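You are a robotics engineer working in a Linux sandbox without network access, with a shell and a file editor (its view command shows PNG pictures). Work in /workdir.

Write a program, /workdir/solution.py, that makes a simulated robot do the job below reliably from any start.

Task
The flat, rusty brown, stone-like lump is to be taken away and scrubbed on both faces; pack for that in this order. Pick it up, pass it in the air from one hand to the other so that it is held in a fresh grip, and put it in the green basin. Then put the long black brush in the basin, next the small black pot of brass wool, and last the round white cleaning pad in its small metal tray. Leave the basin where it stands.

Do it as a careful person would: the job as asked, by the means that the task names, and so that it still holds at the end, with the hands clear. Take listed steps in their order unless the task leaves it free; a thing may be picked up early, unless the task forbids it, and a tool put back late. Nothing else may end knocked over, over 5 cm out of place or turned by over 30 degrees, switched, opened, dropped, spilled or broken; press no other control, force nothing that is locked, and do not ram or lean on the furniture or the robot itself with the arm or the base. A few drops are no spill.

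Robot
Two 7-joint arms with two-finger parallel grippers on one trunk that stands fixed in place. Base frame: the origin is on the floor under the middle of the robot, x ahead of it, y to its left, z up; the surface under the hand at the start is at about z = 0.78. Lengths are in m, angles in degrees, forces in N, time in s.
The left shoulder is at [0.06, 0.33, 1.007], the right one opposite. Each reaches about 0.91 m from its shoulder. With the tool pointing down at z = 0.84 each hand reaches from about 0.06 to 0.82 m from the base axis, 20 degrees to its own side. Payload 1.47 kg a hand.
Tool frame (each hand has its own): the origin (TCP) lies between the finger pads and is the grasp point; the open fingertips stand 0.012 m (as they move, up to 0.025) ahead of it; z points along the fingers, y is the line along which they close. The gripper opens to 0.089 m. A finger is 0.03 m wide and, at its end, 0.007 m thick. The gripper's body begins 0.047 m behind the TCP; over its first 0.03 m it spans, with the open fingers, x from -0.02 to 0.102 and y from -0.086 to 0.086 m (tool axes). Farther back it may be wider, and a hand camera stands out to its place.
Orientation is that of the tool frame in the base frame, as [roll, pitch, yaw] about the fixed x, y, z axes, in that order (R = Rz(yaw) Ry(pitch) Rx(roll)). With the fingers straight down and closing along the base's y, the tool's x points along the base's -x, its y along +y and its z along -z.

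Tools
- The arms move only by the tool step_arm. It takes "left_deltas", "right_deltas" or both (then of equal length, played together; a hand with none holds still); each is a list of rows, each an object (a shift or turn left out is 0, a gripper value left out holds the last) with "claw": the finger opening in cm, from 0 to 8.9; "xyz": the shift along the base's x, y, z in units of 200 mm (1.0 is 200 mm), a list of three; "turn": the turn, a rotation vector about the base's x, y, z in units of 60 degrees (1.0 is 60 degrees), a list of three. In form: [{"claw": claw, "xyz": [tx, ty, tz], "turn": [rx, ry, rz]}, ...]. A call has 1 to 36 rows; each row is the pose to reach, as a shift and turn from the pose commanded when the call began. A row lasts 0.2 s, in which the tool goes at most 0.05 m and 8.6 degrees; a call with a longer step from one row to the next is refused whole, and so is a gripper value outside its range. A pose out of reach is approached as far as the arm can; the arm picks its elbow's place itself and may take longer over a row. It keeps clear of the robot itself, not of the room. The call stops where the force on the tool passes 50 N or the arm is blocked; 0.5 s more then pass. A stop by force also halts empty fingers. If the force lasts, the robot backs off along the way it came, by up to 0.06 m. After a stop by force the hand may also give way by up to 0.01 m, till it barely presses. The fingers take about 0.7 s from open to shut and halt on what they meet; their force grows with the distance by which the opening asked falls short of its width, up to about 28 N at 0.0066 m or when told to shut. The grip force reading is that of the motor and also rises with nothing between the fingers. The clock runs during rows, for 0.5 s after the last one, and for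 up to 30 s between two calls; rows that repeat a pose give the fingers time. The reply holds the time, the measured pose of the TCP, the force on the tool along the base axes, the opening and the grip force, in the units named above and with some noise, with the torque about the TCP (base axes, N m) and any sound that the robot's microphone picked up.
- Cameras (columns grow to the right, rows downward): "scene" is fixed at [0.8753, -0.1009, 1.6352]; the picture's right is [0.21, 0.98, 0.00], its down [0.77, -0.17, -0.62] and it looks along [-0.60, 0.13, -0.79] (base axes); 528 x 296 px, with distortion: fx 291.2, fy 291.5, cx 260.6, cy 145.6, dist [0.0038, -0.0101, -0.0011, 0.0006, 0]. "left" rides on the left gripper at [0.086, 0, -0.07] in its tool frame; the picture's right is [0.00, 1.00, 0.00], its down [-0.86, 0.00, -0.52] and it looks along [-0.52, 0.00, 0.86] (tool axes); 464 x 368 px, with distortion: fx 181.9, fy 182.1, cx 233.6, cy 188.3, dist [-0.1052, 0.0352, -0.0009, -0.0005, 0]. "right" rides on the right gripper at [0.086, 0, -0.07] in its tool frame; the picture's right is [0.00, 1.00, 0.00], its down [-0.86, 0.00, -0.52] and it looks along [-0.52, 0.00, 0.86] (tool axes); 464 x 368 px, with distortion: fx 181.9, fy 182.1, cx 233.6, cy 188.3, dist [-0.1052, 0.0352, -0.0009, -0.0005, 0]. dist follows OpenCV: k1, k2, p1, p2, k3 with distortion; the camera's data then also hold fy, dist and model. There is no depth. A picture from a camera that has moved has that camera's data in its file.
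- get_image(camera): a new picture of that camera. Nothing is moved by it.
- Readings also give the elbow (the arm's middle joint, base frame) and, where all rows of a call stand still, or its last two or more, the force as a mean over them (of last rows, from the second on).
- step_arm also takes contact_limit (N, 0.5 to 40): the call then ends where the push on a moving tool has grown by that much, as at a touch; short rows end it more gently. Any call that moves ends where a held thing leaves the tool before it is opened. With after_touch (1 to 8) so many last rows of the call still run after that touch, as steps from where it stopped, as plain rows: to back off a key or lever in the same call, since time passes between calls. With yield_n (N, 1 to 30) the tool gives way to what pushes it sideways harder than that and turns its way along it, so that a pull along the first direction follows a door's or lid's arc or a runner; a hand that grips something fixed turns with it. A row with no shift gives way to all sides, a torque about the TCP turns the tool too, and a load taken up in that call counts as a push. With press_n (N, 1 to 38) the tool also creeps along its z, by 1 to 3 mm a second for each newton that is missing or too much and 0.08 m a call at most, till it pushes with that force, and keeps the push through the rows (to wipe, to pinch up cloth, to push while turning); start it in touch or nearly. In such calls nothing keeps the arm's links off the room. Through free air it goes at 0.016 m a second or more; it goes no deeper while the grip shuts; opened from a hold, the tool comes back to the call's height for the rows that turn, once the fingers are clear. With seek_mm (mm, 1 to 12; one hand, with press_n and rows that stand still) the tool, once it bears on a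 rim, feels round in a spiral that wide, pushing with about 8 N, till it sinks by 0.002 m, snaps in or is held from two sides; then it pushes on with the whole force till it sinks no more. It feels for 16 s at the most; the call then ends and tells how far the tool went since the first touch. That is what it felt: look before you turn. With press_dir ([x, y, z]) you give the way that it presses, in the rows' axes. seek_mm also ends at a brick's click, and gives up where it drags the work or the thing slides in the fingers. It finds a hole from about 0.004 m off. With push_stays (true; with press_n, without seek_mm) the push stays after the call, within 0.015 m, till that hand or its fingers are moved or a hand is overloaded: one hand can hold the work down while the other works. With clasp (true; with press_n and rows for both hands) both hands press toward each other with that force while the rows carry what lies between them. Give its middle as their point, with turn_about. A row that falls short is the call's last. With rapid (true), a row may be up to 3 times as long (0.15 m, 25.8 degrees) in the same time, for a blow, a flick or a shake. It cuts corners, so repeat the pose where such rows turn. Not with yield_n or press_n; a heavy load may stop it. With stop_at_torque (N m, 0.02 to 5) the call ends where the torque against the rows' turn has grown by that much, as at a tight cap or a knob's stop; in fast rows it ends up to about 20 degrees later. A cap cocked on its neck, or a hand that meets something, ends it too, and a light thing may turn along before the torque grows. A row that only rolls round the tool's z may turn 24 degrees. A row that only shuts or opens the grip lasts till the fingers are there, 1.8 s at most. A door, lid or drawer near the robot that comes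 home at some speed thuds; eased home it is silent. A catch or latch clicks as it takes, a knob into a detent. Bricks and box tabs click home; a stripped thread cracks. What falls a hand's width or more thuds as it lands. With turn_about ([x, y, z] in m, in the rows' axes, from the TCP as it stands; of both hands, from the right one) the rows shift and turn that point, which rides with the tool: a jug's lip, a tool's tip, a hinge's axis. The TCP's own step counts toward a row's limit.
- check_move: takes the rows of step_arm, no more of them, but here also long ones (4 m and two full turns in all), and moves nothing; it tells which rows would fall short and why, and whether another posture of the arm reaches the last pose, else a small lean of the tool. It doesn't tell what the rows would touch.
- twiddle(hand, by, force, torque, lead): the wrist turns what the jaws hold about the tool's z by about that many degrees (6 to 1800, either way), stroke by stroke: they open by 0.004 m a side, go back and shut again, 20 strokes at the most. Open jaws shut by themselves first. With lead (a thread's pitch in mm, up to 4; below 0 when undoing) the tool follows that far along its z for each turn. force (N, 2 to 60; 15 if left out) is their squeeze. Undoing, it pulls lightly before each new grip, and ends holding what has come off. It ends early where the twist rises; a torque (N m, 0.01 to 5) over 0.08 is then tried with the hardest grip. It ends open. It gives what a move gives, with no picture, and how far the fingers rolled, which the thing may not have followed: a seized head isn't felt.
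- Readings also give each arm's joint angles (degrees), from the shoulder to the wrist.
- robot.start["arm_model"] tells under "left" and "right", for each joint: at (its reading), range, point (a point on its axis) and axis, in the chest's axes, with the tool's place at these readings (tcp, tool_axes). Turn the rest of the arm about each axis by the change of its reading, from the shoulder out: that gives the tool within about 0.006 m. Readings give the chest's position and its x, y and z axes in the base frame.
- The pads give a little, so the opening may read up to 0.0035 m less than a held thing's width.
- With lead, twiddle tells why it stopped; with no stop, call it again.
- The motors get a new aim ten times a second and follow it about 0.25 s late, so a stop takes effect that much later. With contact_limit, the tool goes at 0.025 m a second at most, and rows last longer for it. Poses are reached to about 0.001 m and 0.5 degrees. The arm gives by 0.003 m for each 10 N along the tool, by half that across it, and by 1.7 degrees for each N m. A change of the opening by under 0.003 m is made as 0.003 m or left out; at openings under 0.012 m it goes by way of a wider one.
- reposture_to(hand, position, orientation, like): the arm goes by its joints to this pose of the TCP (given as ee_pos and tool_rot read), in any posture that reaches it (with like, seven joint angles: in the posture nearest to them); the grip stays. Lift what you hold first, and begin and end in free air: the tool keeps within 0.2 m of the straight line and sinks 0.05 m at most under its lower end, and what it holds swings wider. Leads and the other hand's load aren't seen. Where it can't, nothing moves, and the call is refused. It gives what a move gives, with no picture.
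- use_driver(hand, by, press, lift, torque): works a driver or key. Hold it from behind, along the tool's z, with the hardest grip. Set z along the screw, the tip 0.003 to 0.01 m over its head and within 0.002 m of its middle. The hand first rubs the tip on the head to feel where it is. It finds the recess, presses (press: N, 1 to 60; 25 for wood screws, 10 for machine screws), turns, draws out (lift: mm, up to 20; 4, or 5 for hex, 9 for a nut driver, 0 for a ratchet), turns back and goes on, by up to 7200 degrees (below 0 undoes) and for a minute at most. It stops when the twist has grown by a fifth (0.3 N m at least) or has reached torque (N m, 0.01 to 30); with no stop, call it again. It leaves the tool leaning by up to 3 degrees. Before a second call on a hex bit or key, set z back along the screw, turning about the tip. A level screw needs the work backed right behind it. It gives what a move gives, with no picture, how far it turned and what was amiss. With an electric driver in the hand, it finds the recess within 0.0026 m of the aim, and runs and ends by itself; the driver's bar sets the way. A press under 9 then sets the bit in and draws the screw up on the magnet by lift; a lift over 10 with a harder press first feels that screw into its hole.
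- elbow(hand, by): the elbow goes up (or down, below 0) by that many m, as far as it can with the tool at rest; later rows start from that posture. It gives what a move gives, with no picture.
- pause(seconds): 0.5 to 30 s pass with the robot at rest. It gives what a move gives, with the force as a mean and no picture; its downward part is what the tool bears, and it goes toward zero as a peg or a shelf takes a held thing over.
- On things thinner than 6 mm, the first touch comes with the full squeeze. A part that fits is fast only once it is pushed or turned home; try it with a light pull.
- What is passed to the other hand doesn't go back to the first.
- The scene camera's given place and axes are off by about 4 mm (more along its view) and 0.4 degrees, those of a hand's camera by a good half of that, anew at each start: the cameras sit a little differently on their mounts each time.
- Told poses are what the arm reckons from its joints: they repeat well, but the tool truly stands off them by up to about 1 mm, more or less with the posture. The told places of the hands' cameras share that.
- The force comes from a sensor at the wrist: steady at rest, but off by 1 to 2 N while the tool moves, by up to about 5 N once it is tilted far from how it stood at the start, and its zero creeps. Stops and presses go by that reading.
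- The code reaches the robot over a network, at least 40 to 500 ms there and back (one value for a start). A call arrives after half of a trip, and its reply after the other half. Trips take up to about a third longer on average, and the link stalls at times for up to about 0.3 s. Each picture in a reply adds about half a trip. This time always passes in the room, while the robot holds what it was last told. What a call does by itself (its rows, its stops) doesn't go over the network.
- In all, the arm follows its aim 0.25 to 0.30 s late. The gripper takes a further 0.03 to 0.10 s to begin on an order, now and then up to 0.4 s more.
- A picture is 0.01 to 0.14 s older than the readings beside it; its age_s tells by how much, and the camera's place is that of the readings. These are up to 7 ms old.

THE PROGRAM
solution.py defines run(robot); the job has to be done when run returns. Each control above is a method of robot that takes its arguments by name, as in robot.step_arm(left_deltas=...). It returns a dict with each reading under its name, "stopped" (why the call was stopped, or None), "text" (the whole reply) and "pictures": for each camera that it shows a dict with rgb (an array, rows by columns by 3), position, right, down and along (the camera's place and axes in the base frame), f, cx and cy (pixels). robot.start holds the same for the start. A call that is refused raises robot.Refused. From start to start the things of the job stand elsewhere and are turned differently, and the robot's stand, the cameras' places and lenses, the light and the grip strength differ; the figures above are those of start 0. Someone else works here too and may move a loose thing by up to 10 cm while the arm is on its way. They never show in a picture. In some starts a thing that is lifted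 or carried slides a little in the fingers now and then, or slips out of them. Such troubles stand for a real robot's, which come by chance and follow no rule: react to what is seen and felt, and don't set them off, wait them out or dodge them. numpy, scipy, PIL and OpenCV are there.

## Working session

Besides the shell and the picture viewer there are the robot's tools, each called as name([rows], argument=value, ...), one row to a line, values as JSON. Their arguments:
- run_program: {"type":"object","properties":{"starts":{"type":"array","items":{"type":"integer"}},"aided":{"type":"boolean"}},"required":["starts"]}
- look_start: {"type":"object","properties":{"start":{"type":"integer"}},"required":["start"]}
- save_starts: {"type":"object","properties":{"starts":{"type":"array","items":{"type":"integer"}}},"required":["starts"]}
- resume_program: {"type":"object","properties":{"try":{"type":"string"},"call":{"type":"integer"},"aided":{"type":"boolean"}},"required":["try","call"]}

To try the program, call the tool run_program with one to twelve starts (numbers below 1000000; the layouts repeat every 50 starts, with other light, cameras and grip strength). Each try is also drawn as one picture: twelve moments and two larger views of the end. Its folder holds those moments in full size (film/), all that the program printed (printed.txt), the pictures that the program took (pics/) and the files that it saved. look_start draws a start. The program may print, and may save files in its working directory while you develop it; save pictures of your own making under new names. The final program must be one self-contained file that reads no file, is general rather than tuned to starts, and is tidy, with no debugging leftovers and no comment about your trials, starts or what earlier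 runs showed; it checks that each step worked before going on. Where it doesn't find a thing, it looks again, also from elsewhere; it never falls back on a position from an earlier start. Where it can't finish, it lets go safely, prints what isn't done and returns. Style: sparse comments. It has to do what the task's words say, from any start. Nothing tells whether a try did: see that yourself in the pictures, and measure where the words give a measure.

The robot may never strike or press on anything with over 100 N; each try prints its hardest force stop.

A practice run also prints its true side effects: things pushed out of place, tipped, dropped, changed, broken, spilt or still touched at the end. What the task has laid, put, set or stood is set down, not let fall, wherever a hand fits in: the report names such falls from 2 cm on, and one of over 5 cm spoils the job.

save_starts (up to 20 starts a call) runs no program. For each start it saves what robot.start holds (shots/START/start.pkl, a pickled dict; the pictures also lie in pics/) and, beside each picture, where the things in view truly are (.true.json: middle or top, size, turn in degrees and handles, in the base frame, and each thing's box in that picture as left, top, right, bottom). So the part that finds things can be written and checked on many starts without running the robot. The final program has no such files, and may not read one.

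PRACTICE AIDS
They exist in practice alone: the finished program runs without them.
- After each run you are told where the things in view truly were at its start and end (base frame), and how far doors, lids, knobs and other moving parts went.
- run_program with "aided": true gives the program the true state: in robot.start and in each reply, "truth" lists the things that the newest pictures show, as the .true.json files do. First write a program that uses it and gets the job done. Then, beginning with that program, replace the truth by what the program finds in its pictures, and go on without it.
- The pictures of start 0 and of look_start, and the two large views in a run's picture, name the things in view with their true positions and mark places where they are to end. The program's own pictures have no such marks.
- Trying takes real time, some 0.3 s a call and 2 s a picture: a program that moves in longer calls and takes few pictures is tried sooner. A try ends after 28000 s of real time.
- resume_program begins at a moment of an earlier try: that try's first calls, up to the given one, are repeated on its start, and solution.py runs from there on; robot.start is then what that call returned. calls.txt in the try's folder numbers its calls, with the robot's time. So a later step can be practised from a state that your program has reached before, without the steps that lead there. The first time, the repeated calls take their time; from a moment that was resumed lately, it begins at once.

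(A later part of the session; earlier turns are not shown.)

```bash
cd /workdir/dev; wc -l *.py; cat p3_motion.py
```

```text
    31 base0.py
     5 build.py
    44 common.py
    13 data.py
    17 exp1.py
    14 grip.py
    29 kin.py
   298 old_core.py
   407 old_p4.py
   311 p1_core.py
   368 p2_vision.py
   194 p3_motion.py
   464 p4_job.py
  1337 prog.py
    10 rec.py
    10 t1.py
    12 t2.py
    35 t3.py
    14 t4.py
    41 t5.py
    24 t_cal.py
    33 t_layout.py
    58 t_shape.py
     9 v1.py
    18 v2.py
    84 wrap.py
  3880 total


# ---------------------------------------------------------------- moving

class Failure(Exception):
    """A step that could not be done."""


class Dropped(Failure):
    """The held thing has left the fingers."""

    def __init__(self, message, where):
        super().__init__(message)
        self.where = where


@dataclass
class Load:
    """What a hand holds: its body in the tool frame, where it lay, and a pose that would set it down again."""
    thing: Thing
    width: float
    body: np.ndarray
    find: Find
    pose: np.ndarray
    by_faces: bool = False

    @property
    def lean(self):
        return round(self.pose[3:5] @ heading(self.pose[5]))


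def eased(count):
    """Shares of the way for rows that start and stop softly, none longer than 1 / count."""
    rows = np.arange(1, int(np.ceil(count)) + 4)
    steps = np.minimum(np.minimum(rows / 2, (rows[::-1] - 0.5) / 2.5), 1)
    return np.r_[np.cumsum(steps) / steps.sum(), 1]


class Hand:
    FOLDED, STRETCHED = 0.13, 0.635

    def __init__(self, job, side):
        self.job, self.side = job, side
        self.outward = 1 if side == "left" else -1
        self.shoulder = np.array([0.06, 0.33 * self.outward, 1.007])
        self.yaw = 0.0
        self.load = None
        first = View(job.reading["pictures"][side], hidden=own_hand(self.pose, self.width))
        self.tint = first.tint
        self.mount = Mount()
        self.mount.learn(first, self.pose, self.width)

    @property
    def pose(self):
        reading = self.job.reading
        axes = Rotation.from_euler("xyz", reading[self.side + "_tool_rot"], degrees=True).as_matrix()
        return pose_of(reading[self.side + "_ee_pos"], axes, self.yaw)

    @property
    def width(self):
        return self.job.reading[self.side + "_gripper_width"]

    def facing(self, xy):
        return bearing(xy[:2] - self.shoulder[:2])

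    def stretch(self, pose):
        """Distance from the shoulder to the wrist joint."""
        along = axes_of(pose)[:, 2]
        arm = pose[:3] - 0.269 * along - self.shoulder
        return np.hypot(np.linalg.norm(arm - (arm @ along) * along) - 0.076, arm @ along)

    def reaches(self, pose):
        return self.FOLDED <= self.stretch(pose) <= self.STRETCHED

    def within_reach(self, pose):
        outward = np.r_[heading(self.facing(pose)), 0] * (0.005 if self.stretch(pose) < self.FOLDED else -0.005)
        nearby = (shifted(pose, k * outward) for k in range(60))
        return next((option for option in nearby if self.reaches(option)), pose)

    def rows(self, poses):
        start = self.pose
        turns = Rotation.from_matrix([axes_of(pose) @ axes_of(start).T for pose in poses]).as_rotvec(degrees=True)
        return [{"xyz": ((pose[:3] - start[:3]) / 0.2).tolist(), "turn": (turn / 60).tolist()}
                for pose, turn in zip(poses, turns)]

    def step(self, rows, **options):
        self.job.reading = self.job.robot.step_arm(**{self.side + "_deltas": rows}, **options)
        return self.job.reading["stopped"]

    def glide(self, goal, touch):
        change = goal - self.pose
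        stride, swing = (0.005, 2.0) if touch else (0.025, 5.0) if self.load else (0.04, 6.0)
        count = max(np.linalg.norm(change[:3]) / stride, (np.hypot(change[3], change[4]) + abs(change[5])) / swing)
        parts = max(1, int(np.ceil(count / 28)))
        for left in range(parts, 0, -1):
            start = self.pose
            poses = start + np.outer(eased(count / parts), (goal - start) / left)
            stopped = self.step(self.rows(poses), **({"contact_limit": touch} if touch else {}))
            self.yaw = start[5] + (poses[-1][5] - start[5]) / (2 if stopped else 1)
            self.check_load()
            if stopped:
                return stopped
        return None

    def move(self, goal, touch=None):
        """Goes straight to a pose. Returns whether it got there without meeting anything."""
        for _ in range(4):
            stopped = self.glide(goal, touch)
            if not stopped or "left the tool" not in stopped:
                return not stopped
        return False

    def go(self, goal):
        """A move through free air."""
        if not self.move(goal) or np.linalg.norm(self.pose[:3] - goal[:3]) > 0.02:
            raise Failure(f"the {self.side} hand could not get to {np.round(goal[:3], 2).tolist()}")

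    def safe_height(self):
        return SAFE_HEIGHT + (self.load.thing.headroom if self.load else 0)

    def rise(self):
        """Goes straight up clear of the things around, then on to above the basin's rim."""
        if self.pose[2] < TABLE + 0.05 and not self.reaches(raised(self.pose, self.safe_height())):
            self.go(shifted(self.pose, 0.04 * UP))
        if self.pose[2] < self.safe_height() - 0.005:
            self.go(self.within_reach(raised(self.pose, self.safe_height())))

    def travel(self, goal):
        self.rise()
        self.go(self.within_reach(goal))

    def check_load(self):
        if self.load and self.width < 0.4 * self.load.width:
            name, self.load = self.load.thing.name, None
            raise Dropped(f"the {name} slipped from the {self.side} hand", self.pose[:2])

    def open_to(self, opening):
        self.load = None
        if abs(self.width - opening) > 0.0015:
            self.step([{"claw": round(100 * min(opening, OPEN), 2)}])

    def squeeze(self, least, most):
        self.step([{"claw": 0}])
        self.step([{}])
        return least < self.width < most

    def let_go(self):
        if self.load.by_faces:
            self.slip_out()
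            self.go(backed(self.pose, 0.03))
        else:
            self.open_to(self.width + RELEASE)

    def slip_out(self):
        """Opens the leaning jaws while the lower fingertip glides back along the floor from under the load."""
        start, axes = self.pose, axes_of(self.pose)
        lower = -np.sign(axes[2, 1])
        openings = np.linspace(self.width, 0.08, 18)
        tips = np.array([axes @ [0, lower * opening / 2, tip_reach(opening)] for opening in openings])
        back = np.r_[-0.06 * heading(bearing(start[3:5])), 0]
        path = np.outer(np.linspace(0, 1, len(openings)) ** 1.3, back) - (tips - tips[0])
        rows = self.rows([shifted(start, shift) for shift in path])
        self.load = None
        self.step([{**row, "claw": round(100 * opening, 2)} for row, opening in zip(rows[1:], openings[1:])])

    def look(self, hidden=(), basin=None):
        picture = self.job.robot.get_image(camera=self.side)["pictures"][self.side]
        if not self.load:
            self.mount.learn(View(picture, tint=self.tint), self.pose, self.width)
        hidden = [*own_hand(self.pose, self.width), *hidden]
        return View(picture, axes_of(self.pose) @ self.mount.offset(), self.tint, hidden, basin)

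    def look_down(self):
        return self.look([placed(self.load.body * 1.25, self.pose)] if self.load else [], self.job.basin)

    def park(self):
        point = np.array([0.32, 0.47 * self.outward, 1.1])
        if np.linalg.norm(self.pose[:3] - point) > 0.02:
            self.travel(make_pose(point, self.facing(point)))

    def unfold(self):
        """Takes a posture with the elbow up and every joint near the middle of its range."""
        for point in ([0.32, 0.47, 1.1], [0.4, 0.28, 1.1], [0.45, 0.4, 1.15]):
            point = np.array(point) * [1, self.outward, 1]
            yaw = self.facing(point)
            try:
                self.job.reading = self.job.robot.reposture_to(
                    hand=self.side, position=point.tolist(), orientation=[180.0, 0.0, float(yaw)],
                    like=[float(-self.outward * yaw), -30.0, 0.0, 125.0, 0.0, 85.0, 0.0])
            except self.job.robot.Refused:
                continue
            self.yaw = yaw
            return
        raise Failure(f"the {self.side} arm could not take its working posture")
```

```bash
cd /workdir/dev; cat p4_job.py | head -420
```

```text
# ---------------------------------------------------------------- the job

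@dataclass
class Grip:
    hand: Hand
    find: Find
    hold: Hold
    lean: float
    pose: np.ndarray
    cost: float = 0.0

    def resembles(self, other):
        return (self.hand is other.hand and np.linalg.norm(self.pose[:2] - other.pose[:2]) < 0.01
                and abs(self.pose[5] - other.pose[5]) < 25 and abs(self.lean - other.lean) < 10)


@dataclass
class Place:
    xy: np.ndarray
    pose: np.ndarray
    room: float


class Job:
    VIEWPOINTS = [0.66, 0.06], [0.42, -0.2], [0.8, 0.15], [0.5, 0.1], [0.65, -0.22], [0.35, 0.3]

    def __init__(self, robot):
        self.robot, self.reading = robot, robot.start
        self.left, self.right = Hand(self, "left"), Hand(self, "right")
        self.scene_tint, self.scene_offset = View(robot.start["pictures"]["scene"]).tint, np.zeros(3)
        self.basin = None
        self.contents = np.zeros(self.floor([0, 0]).xy.shape[:2], bool)
        self.passed = False
        self.missed = []
        self.to_do = [Lump(), Brush(), Pot(), Pad()]

    def work(self):
        self.right.unfold()
        self.left.unfold()
        self.locate_basin()
        while self.to_do:
            self.pack(self.to_do[0])
            self.to_do.pop(0)
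        self.left.park()
        self.right.park()

    def pack(self, thing):
        self.missed, last_seen = [], None
        for _ in range(8):
            hand = self.pick(thing, last_seen)
            if not hand:
                return
            try:
                last_seen = self.deliver(hand)
                if self.lies_in_basin(last_seen):
                    return
            except Dropped as slip:
                print(f"{slip}; fetching it again")
                last_seen = slip.where
                for hand in (self.right, self.left):
                    hand.rise()
                    hand.open_to(OPEN)
        raise Failure(f"the {thing.name} would not stay in the hand")

    def deliver(self, hand):
        """Takes the load as far as this grip allows, and returns where it was left."""
        load = hand.load
        if not load.thing.bears(load.lean):
            return self.slide_clear(hand)
        hand.rise()
        if isinstance(load.thing, Lump) and hand is self.right:
            return self.lay_in_basin(self.left) if self.pass_over(load.thing) else self.put_back(hand)
        if abs(load.lean) > 15 and self.plan_in_basin(hand).room < 0.003:
            return self.bring_nearer(hand)
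        return self.put_in_basin(hand)

    def give_up(self):
        """Sets down what is still held and takes the hands away."""
        for hand in (self.left, self.right):
            try:
                if hand.load:
                    self.put_back(hand)
                else:
                    hand.open_to(hand.width + RELEASE)
                hand.park()
            except (Failure, self.robot.Refused) as failure:
                print(f"While clearing up, {failure}.")

    def use(self, hand):
        (self.right if hand is self.left else self.left).park()
        return hand

    # -- looking

    def floor(self, basin):
        return Grid(basin, 0.13, 0.002)

    def scene(self):
        picture = self.robot.get_image(camera="scene")["pictures"]["scene"]
        return View(picture, self.scene_offset, self.scene_tint, basin=self.basin)

    def survey(self, xy, hand=None):
        """A view from high up, with the camera looking down on this place."""
        hand = self.use(hand or (self.left if xy[1] > -0.05 else self.right))
        yaw = hand.facing(np.asarray(xy))
        pose = make_pose([*xy, TABLE + 0.34], yaw, 22 * heading(yaw))
        hand.travel(shifted(pose, -axes_of(pose) @ CAMERA))
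        if not hand.load:
            hand.open_to(OPEN)
        return hand.look_down()

    def locate_basin(self):
        for xy in (None, [0.4, 0.12], [0.45, -0.15]):
            find = find_basin(self.survey(xy) if xy else self.scene(), np.array([0.45, 0.0]), 0.35)
            if find.score > 0.3:
                self.basin = find.xy
                self.study_basin(self.use(self.left))
                if not xy and np.linalg.norm(self.basin - find.xy) < 0.025:
                    self.scene_offset[:2] = self.basin - find.xy
                return
        raise Failure("the green basin is not in sight")

    def follow_basin(self):
        """Whether the scene camera shows that the basin has been moved; if so, its new place is taken."""
        find = find_basin(self.scene(), self.basin, 0.2)
        moved = find.score > 0.3 and np.linalg.norm(find.xy - self.basin) > 0.015
        if moved:
            self.basin = find.xy
        return moved

    def study_basin(self, hand, yaw=None):
        """Looks into the basin from above, for its place and for what lies in it."""
        yaw = hand.facing(self.basin) if yaw is None else yaw
        lean = hand.load.lean * heading(yaw) if hand.load else (0, 0)
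        for _ in range(3):
            hand.travel(make_pose([*(self.basin - 0.02 * heading(yaw)), TABLE + 0.24], yaw, lean))
            view, former = hand.look_down(), self.basin
            find = find_basin(view, former, 0.13)
            if find.score > 0.3:
                self.basin = find.xy
            else:
                self.follow_basin()
            if np.linalg.norm(self.basin - former) < 0.03:
                floor = self.floor(self.basin)
                taken, seen = clutter(view, floor)
                self.contents = np.where(seen, taken, self.contents) & (floor.radii(0.13) < 0.115)
                return
        raise Failure("the green basin could not be made out")

    def lies_in_basin(self, place):
        near = np.linalg.norm(self.floor(self.basin).xy - place, axis=-1) < 0.02
        return level_at(place, self.basin) == FLOOR and self.contents[near].mean() > 0.2

    def sightings(self, thing, last_seen):
        """Places where the thing may be, likeliest first, from one viewpoint after the other."""
        if last_seen is not None:
            view = self.survey(last_seen)
            yield from ((find, view) for find in thing.search(view, last_seen, 0.3, thing.sure))
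        viewpoints = (None, *self.VIEWPOINTS) if thing.plain_from_afar else (*self.VIEWPOINTS, None)
        for least in (thing.sure, 0.3):
            for xy in viewpoints:
                view = self.survey(xy) if xy else self.scene()
                yield from ((find, view) for find in thing.search(view, np.array([0.58, -0.05]), 0.45, least))

    def recognise(self, thing, view, near, half, least):
        finds = thing.search(view, near, half, least)
        return max(finds, key=lambda find: find.score - 2 * np.linalg.norm(find.xy - near), default=None)

    # -- picking

    def hands_for(self, thing):
        if not isinstance(thing, Lump):
            return [(self.left, 0.0), (self.right, 0.25)]
        return [(self.left, 0.0), (self.right, 4.0)] if self.passed else [(self.right, 0.0)]

    def grip_at(self, thing, hand, find, hold, lean):
        """The grip with the fingertips low beside the thing, leaning about the line along which they close."""
        facing = hand.facing(find.xy)
        pose = make_pose([0, 0, 0], facing + wrap(hold.yaw - facing), lean * heading(hold.yaw))
        tip = tip_reach(thing.width)
        anchor = placed(np.array([-0.015 * np.clip(lean / 45, -1, 1), 0, tip]), pose)
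        lowest = placed(box([-0.015, 0.015], [0], [tip]), pose)[:, 2].min()
        height = level_at(find.xy, self.basin) + thing.tip_height(find)
        return Grip(hand, find, hold, lean, shifted(pose, [*(hold.xy - anchor[:2]), height - lowest]))

    def plan_grip(self, thing, find, view, present=None):
        """The grip that is within reach, keeps clear of the basin and leaves the fingers most room."""
        level = level_at(find.xy, self.basin)
        grid = Grid(find.xy, 0.16, 0.002)
        taken, seen = clutter(view, grid, [thing.body(find, level, 0.004)])
        ground = Ground(grid, taken & seen)
        shape = gripper_points(thing.opening)
        options = []
        for hand, hand_cost in self.hands_for(thing):
            for hold in thing.holds(find):
                twist = abs(wrap(hold.yaw - hand.facing(find.xy)))
                cost = hand_cost + hold.cost + twist / 900 + 2 * ramp(twist, 95, 165)
                if present:
                    cost += 0.15 * ramp(abs(wrap(hold.yaw - present.hold.yaw)), 0, 20)
                    cost += 0.5 * (hand is not present.hand)
                options += [(cost + 0.4 * (lean != 0) + abs(lean) / 30 + 1.5 * (not thing.bears(lean)), hand, hold, lean)
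                            for lean in (0, -8, 8, -15, 15, *range(20, 61, 5))]
        best, least = None, 4.0 if level == FLOOR and self.passed else 12.0
        for cost, *choice in sorted(options, key=lambda option: option[0]):
            if cost >= least:
                break
            grip = self.grip_at(thing, choice[0], find, *choice[1:])
            if not grip.hand.reaches(grip.pose):
                continue
            points = placed(shape, grip.pose)
            cost += 1.5 * ramp(ground.clearance(points), 0.008, -0.012)
            cost += 12 * ramp(basin_gap(points, self.basin, level == FLOOR).min(), 0.005, -0.015)
            cost += 3 * ramp(np.linalg.norm(points[:, :2] - grip.hand.shoulder[:2], axis=1).min(), 0.11, 0.07)
            cost += 0.6 * sum(grip.resembles(miss) for miss in self.missed)
            if cost < least:
                best, least, grip.cost = grip, cost, cost
        return best

    def pick(self, thing, last_seen):
        """Returns the hand that has the thing, or None if it lies in the basin where the fingers have no room."""
        for find, view in self.sightings(thing, last_seen):
            while find and len(self.missed) < 15:
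                grip, find = self.look_closely(thing, find, view)
                if not grip:
                    if find and self.passed and level_at(find.xy, self.basin) == FLOOR:
                        self.study_basin(self.use(self.left))
                        return None
                    break
                if self.close_on(thing, grip):
                    return grip.hand
                self.missed.append(grip)
        raise Failure(f"the {thing.name} could not be " + ("picked up" if self.missed else "found within reach"))

    def hover(self, grip):
        return grip.hand.within_reach(raised(backed(grip.pose, 0.1), SAFE_HEIGHT))

    def look_closely(self, thing, find, view):
        """Hovers over the thing until the picture from there confirms a grip; returns that and the newest find."""
        grip = self.plan_grip(thing, find, view)
        for _ in range(4):
            if not grip:
                break
            hand, former = self.use(grip.hand), find
            hand.travel(self.hover(grip))
            view = hand.look_down()
            find = self.recognise(thing, view, former.xy, 0.14, thing.sure)
            grip = find and self.plan_grip(thing, find, view, grip)
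            if grip and grip.hand is hand and np.linalg.norm(find.xy - former.xy) < 0.03:
                break
        return grip, find

    def close_on(self, thing, grip):
        hand = self.use(grip.hand)
        hand.rise()
        hand.open_to(thing.opening)
        hand.go(self.hover(grip))
        if not hand.move(shifted(grip.pose, 0.04 * UP), touch=5):
            return False
        find = self.recognise(thing, hand.look_down(), grip.find.xy, 0.04, 0.3)
        hold = find and min(thing.holds(find), key=grip.hold.distance)
        if not hold or grip.hold.distance(hold) > 0.009:
            return False
        pose = self.grip_at(thing, hand, find, hold, grip.lean).pose
        pose[5] = grip.pose[5] + wrap(pose[5] - grip.pose[5])
        hand.go(shifted(pose, 0.03 * UP))
        hand.move(pose, touch=4)
        if hand.pose[2] < pose[2] + 0.003:
            down = hand.pose
            if hold.nudge is not None:
                hand.move(shifted(down, [*hold.nudge, 0]))
            if hand.squeeze(*thing.widths):
                body = in_tool(thing.body(find, level_at(find.xy, self.basin)), down)
                hand.load = Load(thing, hand.width, body, find, down)
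                return True
        hand.open_to(thing.opening)
        return False

    # -- passing the lump

    def taking_pose(self, lump, centre, axes, giver):
        """The pose with a finger on either face of the lump, from the side away from the giver's camera."""
        normal = axes[:, 2] * np.sign(-axes[:, 2] @ axes_of(giver)[:, 2])
        across = axes_of(giver)[:, 0]
        along = across - (across @ normal) * normal
        along /= np.linalg.norm(along)
        point = centre + (0.008 - tip_reach(lump.height)) * along
        return pose_of(point, np.column_stack([np.cross(normal, along), normal, along]))

    def pass_over(self, lump):
        """The right hand offers the lump by its edges, and the left takes it by its faces."""
        giver, taker = self.right, self.left
        load = giver.load
        centre, axes = lump.frame(load.find, level_at(load.find.xy, self.basin))
        centre, axes = in_tool(centre, load.pose), axes_of(load.pose).T @ axes
        meeting = np.maximum(self.basin + [-0.02, -0.32], [0.3, -0.28])
        giver.travel(make_pose([*meeting, TABLE + 0.17], PASSING, (load.lean - 15) * heading(PASSING)))
        frame = self.take_over(lump, (placed(centre, giver.pose), axes_of(giver.pose) @ axes))
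        if not frame:
            taker.park()
            return False
        body = in_tool(lump.corners(*frame), taker.pose)
        spare = self.laying_pose(body, meeting + 0.03 * heading(PASSING), TABLE)
        taker.load = Load(lump, taker.width, body, load.find, spare, by_faces=True)
        giver.open_to(OPEN)
        giver.go(backed(giver.pose, 0.06))
        taker.check_load()
        self.passed = True
        giver.park()
        return True

    def take_over(self, lump, frame):
        """Closes the left hand on the lump. Returns how the lump sits, or None if it hangs too crookedly."""
        giver, taker = self.right, self.left
        goal = self.taking_pose(lump, *frame, giver.pose)
        taker.open_to(0.046)
        taker.travel(make_pose(backed(goal, 0.16)[:3] + 0.04 * UP, goal[5]))
        taker.go(backed(goal, 0.16))
        for _ in range(3):
            taker.go(backed(goal, 0.075))
            giver.check_load()
            views = [giver.look(), taker.look(finger_hulls(giver.pose, giver.width, 0.001))]
            *frame, agreement = lump.fit_held(views, *frame, axes_of(giver.pose))
            goal = self.taking_pose(lump, *frame, giver.pose)
            toward_fingertips = axes_of(goal)[:, 2] @ axes_of(giver.pose)[:, 2]
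            if agreement < 0.7 or not -0.55 < toward_fingertips < 0.2:
                break
            taker.go(backed(goal, 0.07))
            giver.check_load()
            if taker.move(goal, touch=3) and taker.squeeze(0.02, 0.029):
                return frame
            taker.open_to(0.046)
        giver.check_load()
        taker.go(backed(taker.pose, 0.06))
        return None

    def laying_pose(self, body, xy, level):
        """The pose that rests the low edge of the lump, held by its faces, so that it comes to lie at xy."""
        pose = make_pose([0, 0, 0], PASSING + 90, 48 * heading(PASSING))
        points = placed(body, pose)
        foot = points[points[:, 2].argmin()]
        middle, way = points.mean(axis=0) - foot, heading(PASSING)
        aside = middle[:2] - (middle[:2] @ way) * way
        return shifted(pose, at_height(xy + 0.85 * np.hypot(middle[:2] @ way, middle[2]) * way - aside, level) - foot)

    def lay_in_basin(self, hand):
        load = hand.load
        for _ in range(4):
            place = self.basin + load.thing.spot
            pose = self.laying_pose(load.body, place, FLOOR)
            hand.travel(raised(pose, TABLE + 0.2))
            if not self.follow_basin() and self.set_down(hand, pose, 0.02):
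                self.study_basin(hand)
                return place
        raise Failure(f"the {load.thing.name} could not be laid in the basin")

    # -- putting down

    def plan_place(self, hand, ground, places, wish, margin):
        """The place and pose that best fit the wish and leave the load and the hand this margin all round."""
        load, level = hand.load, level_at(places.mean(axis=0), self.basin)
        shape = np.vstack([load.body, gripper_points(min(OPEN, load.width + RELEASE))])
        facing = hand.facing(places.mean(axis=0))
        best, least = None, np.inf
        for yaw in facing + np.arange(-150, 151, 10):
            turn = yaw - load.pose[5]
            pose = make_pose([0, 0, 0], yaw, spin(turn) @ load.pose[3:5])
            body, tips = placed(load.body, pose), placed(finger_points(load.width), pose)
            shift = at_height(places - body[:, :2].mean(axis=0), level - min(body[:, 2].min(), tips[:, 2].min()))
            points = placed(shape, pose) + shift[:, None]
            gap = basin_gap(points, self.basin, level == FLOOR).min(axis=-1)
            room = np.minimum(ground.clearance(points), gap)
            cost = 12 * ramp(room, margin, -0.03) + 12 * ramp(gap, 0, -0.03) + wish(load.find.angle + turn)
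            cost += 2 * ramp(abs(yaw - facing), 100, 165)
            cost += 3 * ramp(np.linalg.norm((shift - 0.269 * axes_of(pose)[:, 2] - hand.shoulder)[:, :2], axis=1), 0.22, 0.1)
            for k in np.argsort(cost):
                if cost[k] >= least:
                    break
                if hand.reaches(shifted(pose, shift[k])):
                    best, least = Place(places[k], shifted(pose, shift[k]), room[k]), cost[k]
        if not best:
            raise Failure(f"there is no place for the {load.thing.name} within reach")
        return best

    def plan_in_basin(self, hand):
        thing = hand.load.thing
        places = Grid([0, 0], 0.076, 0.004).xy.reshape(-1, 2)
        places = places[np.linalg.norm(places, axis=1) < 0.077]

        def wish(angle):
            askew = 0 if thing.spot_angle is None else abs(wrap(2 * (angle - thing.spot_angle))) / 2
            return np.linalg.norm(places - thing.spot, axis=1) / 0.04 + askew / 30

        return self.plan_place(hand, Ground(self.floor(self.basin), self.contents), self.basin + places, wish, 0.009)

    def set_down(self, hand, pose, leeway):
        """Lowers the load till it touches and lets go, unless it touches higher up than the leeway allows."""
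        touch = 5 if hand.load.by_faces else hand.load.thing.touch
        hand.travel(raised(pose, hand.safe_height()))
        touched = not (hand.move(shifted(pose, 0.045 * UP), touch=5) and hand.move(shifted(pose, -0.012 * UP), touch))
        if touched and hand.pose[2] < pose[2] + leeway:
            hand.let_go()
        hand.rise()
        return hand.load is None

    def put_in_basin(self, hand):
        for leeway in (0.016, 0.025, 0.04, 0.04):
            self.study_basin(hand, self.plan_in_basin(hand).pose[5])
            place = self.plan_in_basin(hand)
            if self.set_down(hand, place.pose, leeway):
                self.study_basin(hand)
                return place.xy
        raise Failure(f"the {hand.load.thing.name} could not be set down in the basin")

    def put_back(self, hand):
        load = hand.load
        if not self.set_down(hand, load.pose, 0.12):
            raise Failure(f"the {load.thing.name} could not be put back")
        return load.find.xy
```

```bash
cd /workdir/dev; sed -n 420,470p p4_job.py; cat wrap.py build.py
```

```text
        return load.find.xy

    def bring_nearer(self, hand):
        """Lays a thing that only a steeply leaning hand could reach on a free part of the bench."""
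        for middle in ([0.42, -0.22], [0.62, -0.05], [0.42, -0.22]):
            grid = Grid(middle, 0.32, 0.002)
            taken, seen = clutter(self.survey(middle, hand), grid)
            places = Grid(middle, 0.14, 0.01).xy.reshape(-1, 2)
            place = self.plan_place(hand, Ground(grid, taken | ~seen), places,
                                    lambda _: 5 * np.linalg.norm(places - middle, axis=1), 0.02)
            if place.room > 0.003 and self.set_down(hand, place.pose, 0.012):
                return place.xy
        raise Failure(f"there is no free place to take the {hand.load.thing.name} in a better grip")

    def slide_clear(self, hand):
        """Draws the lump, which a steeply leaning hand can't carry, along the bench away from the basin."""
        load, start = hand.load, hand.pose
        grid = Grid(load.find.xy, 0.25, 0.002)
        taken, seen = clutter(self.scene(), grid, [placed(load.body * 1.2, start), *arm_hulls(start)])
        ground = Ground(grid, taken & seen)
        shape = placed(np.vstack([load.body, gripper_points(OPEN)]), start)

        def cost(shift):
            points = shape + np.multiply.outer([0.5, 1.0], np.r_[shift, 0])[:, None]
            gap = basin_gap(points, self.basin, False).min()
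            apart = np.linalg.norm(load.find.xy + shift - self.basin)
            return (4 * ramp(ground.clearance(points).min(), 0.01, -0.03) + 10 * ramp(gap, 0.01, -0.02)
                    + 3 * ramp(apart, 0.27, 0.18) + 10 * (not hand.reaches(shifted(start, [*shift, 0]))))

        shift = min(np.vstack([circle(radius) for radius in (0.05, 0.075, 0.1)]), key=cost)
        hand.move(shifted(start, [*shift, 0]), touch=20)
        where = load.find.xy + hand.pose[:2] - start[:2]
        hand.let_go()
        hand.rise()
        return where


def run(robot):
    job = Job(robot)
    try:
        job.work()
        print("All four things are in the basin.")
    except (Failure, robot.Refused) as failure:
        print(f"Stopped: {failure}. Not in the basin: {', '.join(thing.name for thing in job.to_do) or 'nothing'}.")
        job.give_up()


# ================= development wrapper =================
import sys as _sys, pickle as _pickle, traceback as _tb, time as _time
_run = run
_WAS = {}; _REC = []; _TRUTH = {}; _LAST = {}
_NAMES = {'Lump': 'rusty scrap iron lump', 'Brush': 'flux brush', 'Pot': 'brass wool tip cleaner', 'Pad': 'alcohol pad'}
def _r(x, n=3): return np.round(np.asarray(x, float), n).tolist()
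class _Proxy:
    def __init__(s, robot): s.r = robot; s.start = robot.start; s.Refused = robot.Refused; s.n = 0; s.t = 0
    def __getattr__(s, name):
        def call(**k):
            s.n += 1
            r = getattr(s.r, name)(**k)
            s.t = r.get('time', s.t)
            _LAST['now'] = {t['name']: t for t in r.get('truth', []) if 'centre' in t}
            for n, t in _LAST['now'].items():
                old = _WAS.get(n); _WAS[n] = t; job = _LAST.get('job')
                held = job and job.to_do and n == _NAMES[type(job.to_do[0]).__name__] and (job.left.load or job.right.load)
                d = old and np.linalg.norm(np.array(t['centre']) - old['centre'])
                if old and d > 0.006 and not held and not _WAS.get(('held', n)): print(f'  MOVED call {s.n} {n} {old["centre"]} -> {t["centre"]} d {d:.3f} yaw {old.get("yaw")} -> {t.get("yaw")} tilt {t.get("tilt")}')
                _WAS['held', n] = bool(held)
            if name == 'get_image':
                _LAST['pic'] = r['pictures'][k['camera']]; _LAST['cam'] = k['camera']
                _LAST['truth'] = {t['name']: t for t in r.get('truth', []) if 'centre' in t}
                _TRUTH.update(_LAST['truth'])
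            return r
        return call
def _wrap(cls, name, after=None, before=None):
    f = getattr(cls, name)
    def g(*a, **k):
        if before: before(*a, **k)
        r = f(*a, **k)
        if after: after(r, *a, **k)
        return r
    setattr(cls, name, g)
def _caller(skip=()):
    return [f.name for f in _tb.extract_stack() if f.name not in ('g', '_caller', '_seen', '<lambda>', 'look', 'scene', 'look_down')][-1]
def _seen(view, obj, *a):
    view.id = len(_REC); view.truth = _LAST['truth']; job = _LAST['job']
    _REC.append(dict(view=dict(view.__dict__, rgb=view.rgb.astype('u1'), clear=view.clear.astype('u1')), cam=_LAST['cam'], by=_caller(), thing=type(job.to_do[0]).__name__ if job.to_do else None,
                     known=dict(_TRUTH), left=job.left.pose, right=job.right.pose, widths=(job.left.width, job.right.width), basin=job.basin, call=job.robot.n))
    print(f'  pic {view.id} {_LAST["cam"]} {_REC[-1]["by"]} call {job.robot.n}')
def _moved(r, h, goal, touch=None):
    R = h.job.reading; e = h.pose - goal; x = ''
    t = h.job.to_do and _LAST.get('now', {}).get(_NAMES[type(h.job.to_do[0]).__name__])
    if t and np.linalg.norm(t['centre']-h.pose[:3]) < 0.1: x = f"IN {_r(in_tool(np.array(t['centre']), h.pose)*1000,0)} tilt {t['tilt']} yaw {wrap(t['yaw']-h.pose[5]):.0f}"
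    print(f'  [{h.job.robot.n} {R["time"]:.0f}s] {h.side[0]} {_r(goal[:3])} {_r(goal[3:],0)} {"T" if touch else ""} err {_r(e[:3]*1000,1)} {np.abs(e[3:]).max():.1f} w {h.width} q {_r(R[h.side+"_joint angles"],0)} F {R[h.side+"_contact_force"]} {x} {(r or "")[:70]}')
def _found(r, thing, view, near, half, least):
    t = view.truth.get(_NAMES[type(thing).__name__])
    for f in r[:3]:
        print(f'  find {thing.name} pic {view.id} score {f.score:.2f} {_r(f.xy)} ang {f.angle:.0f} flip {f.flipped}', t and f'ERR {_r((f.xy-t["centre"][:2])*1000,1)} yaw {wrap(f.angle-t["yaw"]):.1f} tilt {t["tilt"]}')
    if not r: print(f'  find {thing.name} pic {view.id} none', t and t['centre'])
def _true_find(thing, view, near, half):
    t = view.truth.get(_NAMES[type(thing).__name__])
    if not t or np.abs(np.array(t['centre'][:2]) - near).max() > half: return []
    return [Find(1.0, np.array(t['centre'][:2]), t['yaw'] if isinstance(thing, Brush) else 0.0)]
def run(robot):
    out = _sys.stdout; _sys.stdout = open('log.txt', 'w'); t0 = _time.process_time()
    for cls in (Lump, Brush, Pot, Pad):
        if cls.__name__ in _USE_TRUTH: cls.find = _true_find
    _wrap(Thing, 'search', _found)
    _wrap(Job, '__init__', lambda r, job, robot: (_LAST.update(job=job), print('offsets', _r(job.left.mount.offset()*1000,1), _r(job.right.mount.offset()*1000,1), 'tints', _r(job.left.tint), _r(job.right.tint), _r(job.scene_tint))))
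    _wrap(Hand, 'look', _seen); _wrap(Job, 'scene', _seen); _wrap(Hand, 'glide', _moved)
    _wrap(Hand, 'squeeze', lambda r, h, *t: print('  squeeze', h.side, h.width, h.job.reading[h.side+'_gripper_force'], h.job.reading[h.side+'_contact_force'], r))
    _wrap(Hand, 'unfold', lambda r, h: print('  unfold', h.side, _r(h.pose), h.job.reading[h.side+'_joint angles']))
    _wrap(Job, 'plan_grip', lambda r, *a: print('  grip', r and (r.hand.side, _r(r.pose[:3]), _r(r.pose[3:],0), 'cost %.2f'%r.cost)))
    _wrap(Job, 'plan_place', lambda r, job, *a: print('  place', _r(r.pose[:3]), _r(r.pose[3:],0), 'rel', _r(r.xy-job.basin), 'room', _r(r.room)))
    _wrap(Job, 'follow_basin', lambda r, job: print('  follow', r))
    _wrap(Job, 'study_basin', lambda r, job, *a: print('  basin', _r(job.basin), 'basin' in _TRUTH and _r((job.basin-_TRUTH['basin']['centre'][:2])*1000,1), 'taken cm2', job.contents.sum()*0.04))
    _wrap(Hand, 'slip_out', lambda r, h: _moved(h.job.reading['stopped'], h, h.pose))
    def held(r, lump, views, centre, axes, tool):
        t = views[-1].truth.get(_NAMES['Lump'])
        print('  held: shift', _r((r[0]-centre)@tool*1000,1), 'turn', _r(Rotation.from_matrix(r[1]@axes.T).as_rotvec(degrees=True)@tool,1), 'agree %.2f' % r[2], t and ('ERR', _r((r[0]-t['centre'])@tool*1000,1), t['tilt'], round(np.degrees(np.arccos(r[1][2,2])))))
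    _wrap(Lump, 'fit_held', held)
    for name in ('pack', 'pick', 'close_on', 'pass_over', 'put_in_basin', 'lay_in_basin', 'bring_nearer', 'slide_clear', 'put_back', 'give_up'):
        _wrap(Job, name, before=lambda job, *a, name=name: print(name.upper(), job.to_do and job.to_do[0].name))
    try: _run(_Proxy(robot))
    except Exception: _tb.print_exc(file=_sys.stdout)
    finally:
        _pickle.dump(_REC, open('rec.pkl', 'wb')); print('cpu %.0f s' % (_time.process_time()-t0), 'pics', len(_REC), 'calls', _LAST['job'].robot.n)
        _sys.stdout.close(); _sys.stdout = out
        L = open('log.txt').read().splitlines()
        print('\n'.join(l[:200] for l in L[1:] if l[0] != ' ' and not l.split()[0].isupper())[-600:])
import sys
s=''.join(open(f'/workdir/dev/{p}.py').read() for p in ('p1_core','p2_vision','p3_motion','p4_job'))
open('/workdir/dev/prog.py','w').write(s)
if 'final' not in sys.argv: s+=open('/workdir/dev/wrap.py').read()+f'_USE_TRUTH = {sys.argv[1:]}\n'
open('/workdir/solution.py','w').write(s)
```

```bash
cd /workdir/dev; cat p1_core.py
```

```text
"""Pack the lump (passed from hand to hand), the brush, the wool pot and the pad into the basin."""
from copy import copy
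from dataclasses import dataclass

import cv2
import numpy as np
from scipy import ndimage, optimize
from scipy.spatial.transform import Rotation

TABLE, BENCH_EDGE = 0.78, 0.17
FLOOR = TABLE + 0.004
WALL = FLOOR + np.array([0, 0.012, 0.026, 0.097]), np.array([0.107, 0.115, 0.123, 0.143])
RIM_RADIUS, RIM_TOP = 0.158, TABLE + 0.107
SAFE_HEIGHT = TABLE + 0.155
OPEN, RELEASE = 0.089, 0.008
PASSING = -90.0
CAMERA = np.array([0.086, 0.0, -0.07])
UP = np.array([0.0, 0.0, 1.0])


# ---------------------------------------------------------------- geometry

def heading(degrees):
    a = np.radians(degrees)
    return np.array([np.cos(a), np.sin(a)])


def bearing(vector):
    return np.degrees(np.arctan2(vector[1], vector[0]))


def wrap(degrees):
    return (degrees + 180) % 360 - 180


def spin(degrees):
    c, s = heading(degrees)
    return np.array([[c, -s], [s, c]])


def about(axis, degrees):
    x, y, z = axis
    cross = np.array([[0, -z, y], [z, 0, -x], [-y, x, 0]])
    c, s = heading(degrees)
    return np.eye(3) + s * cross + (1 - c) * cross @ cross


def at_height(xy, z):
    xy = np.asarray(xy, float)
    return np.concatenate([xy, np.full(xy.shape[:-1] + (1,), z)], axis=-1)


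def make_pose(point, yaw=0.0, lean=(0.0, 0.0)):
    """A pose is x, y, z, the way that the fingers lean from straight down (degrees along x and y), and a yaw."""
    return np.array([*point, *lean, yaw], float)


def axes_of(pose):
    c, s = heading(pose[5])
    upright = np.array([[c, s, 0], [s, -c, 0], [0, 0, -1]])
    tilt = np.hypot(pose[3], pose[4])
    return about([pose[4] / tilt, -pose[3] / tilt, 0], tilt) @ upright if tilt > 1e-9 else upright


def pose_of(point, axes, near_yaw=0.0):
    lean = heading(bearing(axes[:, 2])) * np.degrees(np.arccos(np.clip(-axes[2, 2], -1, 1)))
    untilted = axes_of(make_pose(point, 0, lean)) @ np.diag([1, -1, -1])
    yaw = bearing(untilted.T @ axes[:, 0])
    return make_pose(point, near_yaw + wrap(yaw - near_yaw), lean)


def shifted(pose, by):
    return np.r_[pose[:3] + by, pose[3:]]


def raised(pose, z):
    return np.r_[pose[:2], z, pose[3:]]


def backed(pose, distance):
    return shifted(pose, -distance * axes_of(pose)[:, 2])


def tip_reach(opening):
    """How far the fingertips stand ahead of the TCP; the fingers swing on links."""
    swing = 0.795 * opening / OPEN - 0.155
    return 0.012 + 0.0547 * (np.sqrt(1 - swing ** 2) - 0.768)


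def box(xs, ys, zs):
    return np.stack(np.meshgrid(xs, ys, zs, indexing="ij"), -1).reshape(-1, 3)


def circle(radius, count=24):
    return radius * heading(np.arange(count) * 360 / count).T


def prism(outline, bottom, top):
    return np.vstack([at_height(outline, bottom), at_height(outline, top)])


def both_sides(points):
    return np.vstack([points, points * [1, -1, 1]])


def finger_points(opening):
    half, tip = opening / 2, tip_reach(opening)
    across = np.linspace(-0.015, 0.015, 7)
    return both_sides(np.vstack([box(across, half + np.array([0, 0.004, 0.008]), [tip]),
                                 box(across[::2], half + np.array([0.006, 0.014]), [tip - 0.012, tip - 0.035])]))


def body_points(opening):
    half, tip = opening / 2, tip_reach(opening)
    return np.vstack([
        both_sides(np.vstack([box([-0.01, 0.01], [half + 0.03], [tip - 0.058]),
                              box([-0.01, 0.01], [0.056 + 0.7 * half], [-0.04 - 0.6 * half])])),
        box([-0.022, 0.022], np.linspace(-0.054, 0.054, 5), [-0.047]),
        box([-0.03, 0.03], np.linspace(-0.054, 0.054, 5), [-0.09]),
        box([-0.037, 0.037], np.linspace(-0.048, 0.048, 5), [-0.14]),
        box([-0.042, -0.058], [-0.02, 0, 0.02], [-0.08, -0.095, -0.11, -0.124]),
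        box([0.072, 0.087, 0.104], [-0.016, 0.016], [-0.066, -0.085, -0.1]),
        *[at_height(circle(radius, 12), -back) for back, radius in ((0.17, 0.044), (0.21, 0.046), (0.25, 0.05))]])


def gripper_points(opening):
    return np.vstack([finger_points(opening), body_points(opening)])


def placed(points, pose):
    return points @ axes_of(pose).T + pose[:3]


def in_tool(points, pose):
    return (points - pose[:3]) @ axes_of(pose)


def rim_of(basin):
    return at_height(basin + circle(RIM_RADIUS), RIM_TOP)


def level_at(xy, basin):
    return FLOOR if basin is not None and np.linalg.norm(xy - basin) < WALL[1][2] else TABLE


def basin_gap(points, basin, inside):
    """How far each point keeps from the basin, for a hand that comes down inside or outside of it."""
    r = np.linalg.norm(points[..., :2] - basin, axis=-1)
    sideways = 0.9 * (np.interp(points[..., 2], *WALL) - r) if inside else r - RIM_RADIUS
    return np.maximum(sideways, points[..., 2] - RIM_TOP)


# ---------------------------------------------------------------- pictures

class View:
    """A picture with its camera. Colours are kept as log brightness, redness and blueness against the bench's."""

    def __init__(self, picture, offset=(0, 0, 0), tint=None, hidden=(), basin=None):
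        self.position = np.asarray(picture["position"]) + offset
        self.axes = np.array([picture["right"], picture["down"], picture["along"]], float)
        self.focal = np.array([picture["f"], picture.get("fy", picture["f"])])
        self.centre = np.array([picture["cx"], picture["cy"]])
        self.lens = np.asarray(picture.get("dist", np.zeros(5)), float)
        self.rgb = np.asarray(picture["rgb"], np.float32)
        self.clear = np.ones(self.rgb.shape[:2], np.float32)
        for part in hidden:
            self.clear[self.cover(part)] = 0
        self.tint = self.bench_tint() if tint is None else tint
        self.basin, self.in_basin = basin, np.zeros(self.clear.shape, bool)
        if basin is not None:
            self.in_basin = self.cover(np.vstack([rim_of(basin), at_height(basin + circle(WALL[1][0]), TABLE)]))

    def toward(self, xy):
        """This view, with what the basin hides left out unless the place is in it."""
        view = copy(self)
        if self.basin is not None and self.level(xy) == TABLE:
            view.clear = self.clear * ~self.cover(rim_of(self.basin))
        return view

    def level(self, xy):
        return level_at(xy, self.basin)

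    def project(self, points):
        local = (np.asarray(points) - self.position) @ self.axes.T
        depth = np.maximum(local[..., 2], 1e-3)
        x, y = local[..., 0] / depth, local[..., 1] / depth
        k1, k2, p1, p2, k3 = self.lens
        r2 = np.minimum(x * x + y * y, 4)
        gain = 1 + r2 * (k1 + r2 * (k2 + r2 * k3))
        bent = np.stack([x * gain + 2 * p1 * x * y + p2 * (r2 + 2 * x * x),
                         y * gain + p1 * (r2 + 2 * y * y) + 2 * p2 * x * y], -1)
        return np.clip(bent * self.focal + self.centre, -3000, 3000)

    def sample(self, image, points):
        pixels = self.project(points).astype(np.float32)
        shape = pixels.shape[:-1]
        pixels = pixels.reshape(shape[0], -1, 2)
        values = cv2.remap(image, pixels, None, cv2.INTER_LINEAR)
        return values.reshape(shape + image.shape[2:])

    def tones(self, rgb):
        red, green, blue = np.moveaxis(np.log(rgb + 12), -1, 0)
        return green, red - green - self.tint[0], blue - green - self.tint[1]

    def smooth_tones(self):
        return self.tones(cv2.GaussianBlur(self.rgb, (0, 0), 0.8))

    def colours(self, points):
        """Brightness, redness, blueness, and whether the point is in sight."""
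        return *self.tones(self.sample(self.rgb, points)), self.sample(self.clear, points) > 0.99

    def visible_colours(self, points):
        *tones, seen = self.colours(points)
        return [np.ma.array(tone, mask=~seen) for tone in tones]

    def cover(self, points):
        """The pixels that a convex body covers."""
        hull = cv2.convexHull(self.project(points).round().astype(np.int32))
        return cv2.fillConvexPoly(np.zeros(self.rgb.shape[:2], np.uint8), hull, 1) > 0

    def bench_tint(self):
        self.tint = np.zeros(2)
        bright, red, blue, seen = self.colours(at_height(Grid([0.55, 0.0], 0.4, 0.005).xy, TABLE))
        pairs = np.stack([red, blue], -1)[seen & (bright > 4.3) & (bright < 5.45)]
        tint = np.array([0.0, -0.16])
        for radius in (0.2, 0.12, 0.08, 0.05, 0.05):
            close = pairs[np.linalg.norm(pairs - tint, axis=1) < radius]
            if len(close) > 50:
                tint = np.median(close, axis=0)
        return tint


class Grid:
    """A square of cells on a level plane; rows run along x, columns along y."""

    def __init__(self, centre, half, cell):
        self.cell = cell
        steps = np.arange(-round(half / cell), round(half / cell) + 1) * cell
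        self.xy = np.asarray(centre)[:2] + np.stack(np.meshgrid(steps, steps, indexing="ij"), -1)

    def radii(self, reach):
        return np.linalg.norm(Grid([0, 0], reach, self.cell).xy, axis=-1)

    def mean(self, image, outer, inner=-1.0):
        """Mean of the image over a disc or ring round each cell."""
        r = self.radii(outer + self.cell)
        kernel = np.clip(np.minimum(outer - r, r - inner) / self.cell + 0.5, 0, 1).astype(np.float32)
        return cv2.filter2D(image.astype(np.float32), -1, kernel / kernel.sum())

    def read(self, image, xy):
        index = np.moveaxis((np.asarray(xy) - self.xy[0, 0]) / self.cell, -1, 0)
        return ndimage.map_coordinates(image, index, order=1, mode="nearest")

    def peaks(self, score, apart, least, most=5):
        score, found = score.copy(), []
        while len(found) < most and score.max() > least:
            index = np.unravel_index(score.argmax(), score.shape)
            found.append((float(score[index]), index))
            score[np.linalg.norm(self.xy - self.xy[index], axis=-1) < apart] = least
        return found


def ramp(value, zero, one):
    return np.clip((value - zero) / (one - zero), 0, 1)


def finger_hulls(pose, opening, margin):
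    half, tip, side = opening / 2, tip_reach(opening), 0.015 + margin
    finger = box([-side, side], [half - margin, half + 0.008 + margin], [tip + margin])
    finger = np.vstack([finger, box([-side, side], [half - margin, half + 0.014 + margin], [tip - 0.04])])
    return [placed(part, pose) for part in (finger, finger * [1, -1, 1])]


def arm_hulls(pose):
    """Bodies that enclose the gripper and the wrist."""
    return [placed(gripper_points(OPEN) * 1.1, pose), placed(prism(circle(0.08), -0.4, -0.2), pose)]


def own_hand(pose, opening):
    """The parts of the gripper that cover its own camera's picture."""
    half, tip = opening / 2, tip_reach(opening)
    link = np.vstack([box([-0.019, 0.019], [half + 0.002, half + 0.022], [tip - 0.032]),
                      box([-0.019, 0.019], [0.0, 0.06 + 0.7 * half], [-0.05, -0.07])])
    palm = box([-0.03, 0.03], np.linspace(-0.06, 0.06, 5), [-0.044, -0.08])
    return finger_hulls(pose, opening, 0.002) + [placed(part, pose) for part in (link, link * [1, -1, 1], palm)]


class Mount:
    """Learns where a hand's camera truly sits, in the tool frame, from the edges of the empty fingers."""

    OFFSETS = box(*[np.linspace(-0.0064, 0.0064, 17)] * 3)
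    BLUR_BIAS = np.array([0.00085, 0.0, -0.0006])

    def __init__(self):
        self.fit = -200 * np.sum(self.OFFSETS ** 2, axis=1)

    def learn(self, view, pose, opening):
        inner, tip, side = opening / 2 + 0.0008, tip_reach(opening), 0.015
        along, across = tip - np.linspace(0.004, 0.032, 10), np.linspace(-0.011, 0.011, 10)
        edges = [(box(across, [inner], [tip]), [0, -1, 0]), (box([-side], [inner], along), [0, -1, 0]),
                 (box([side], inner + np.linspace(0.001, 0.004, 5), [tip]), [0, 0, 1])]
        points = both_sides(np.vstack([edge for edge, _ in edges])) - self.OFFSETS[:, None]
        outward = both_sides(np.vstack([np.tile(way, (len(edge), 1)) for edge, way in edges])) * 0.0008
        grey = cv2.GaussianBlur(view.rgb.mean(axis=2), (0, 0), 0.7)
        far_in, near_in, near_out, far_out = (view.sample(grey, placed(points + k * outward, pose))
                                              for k in (-4, -1, 1, 4))
        self.fit += np.mean((near_out - near_in) / (np.abs(far_out - far_in) + 30), axis=1)

    def offset(self):
        weights = np.exp((self.fit - self.fit.max()) / (0.03 * np.ptp(self.fit)))
        return weights @ self.OFFSETS / weights.sum() - self.BLUR_BIAS
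```

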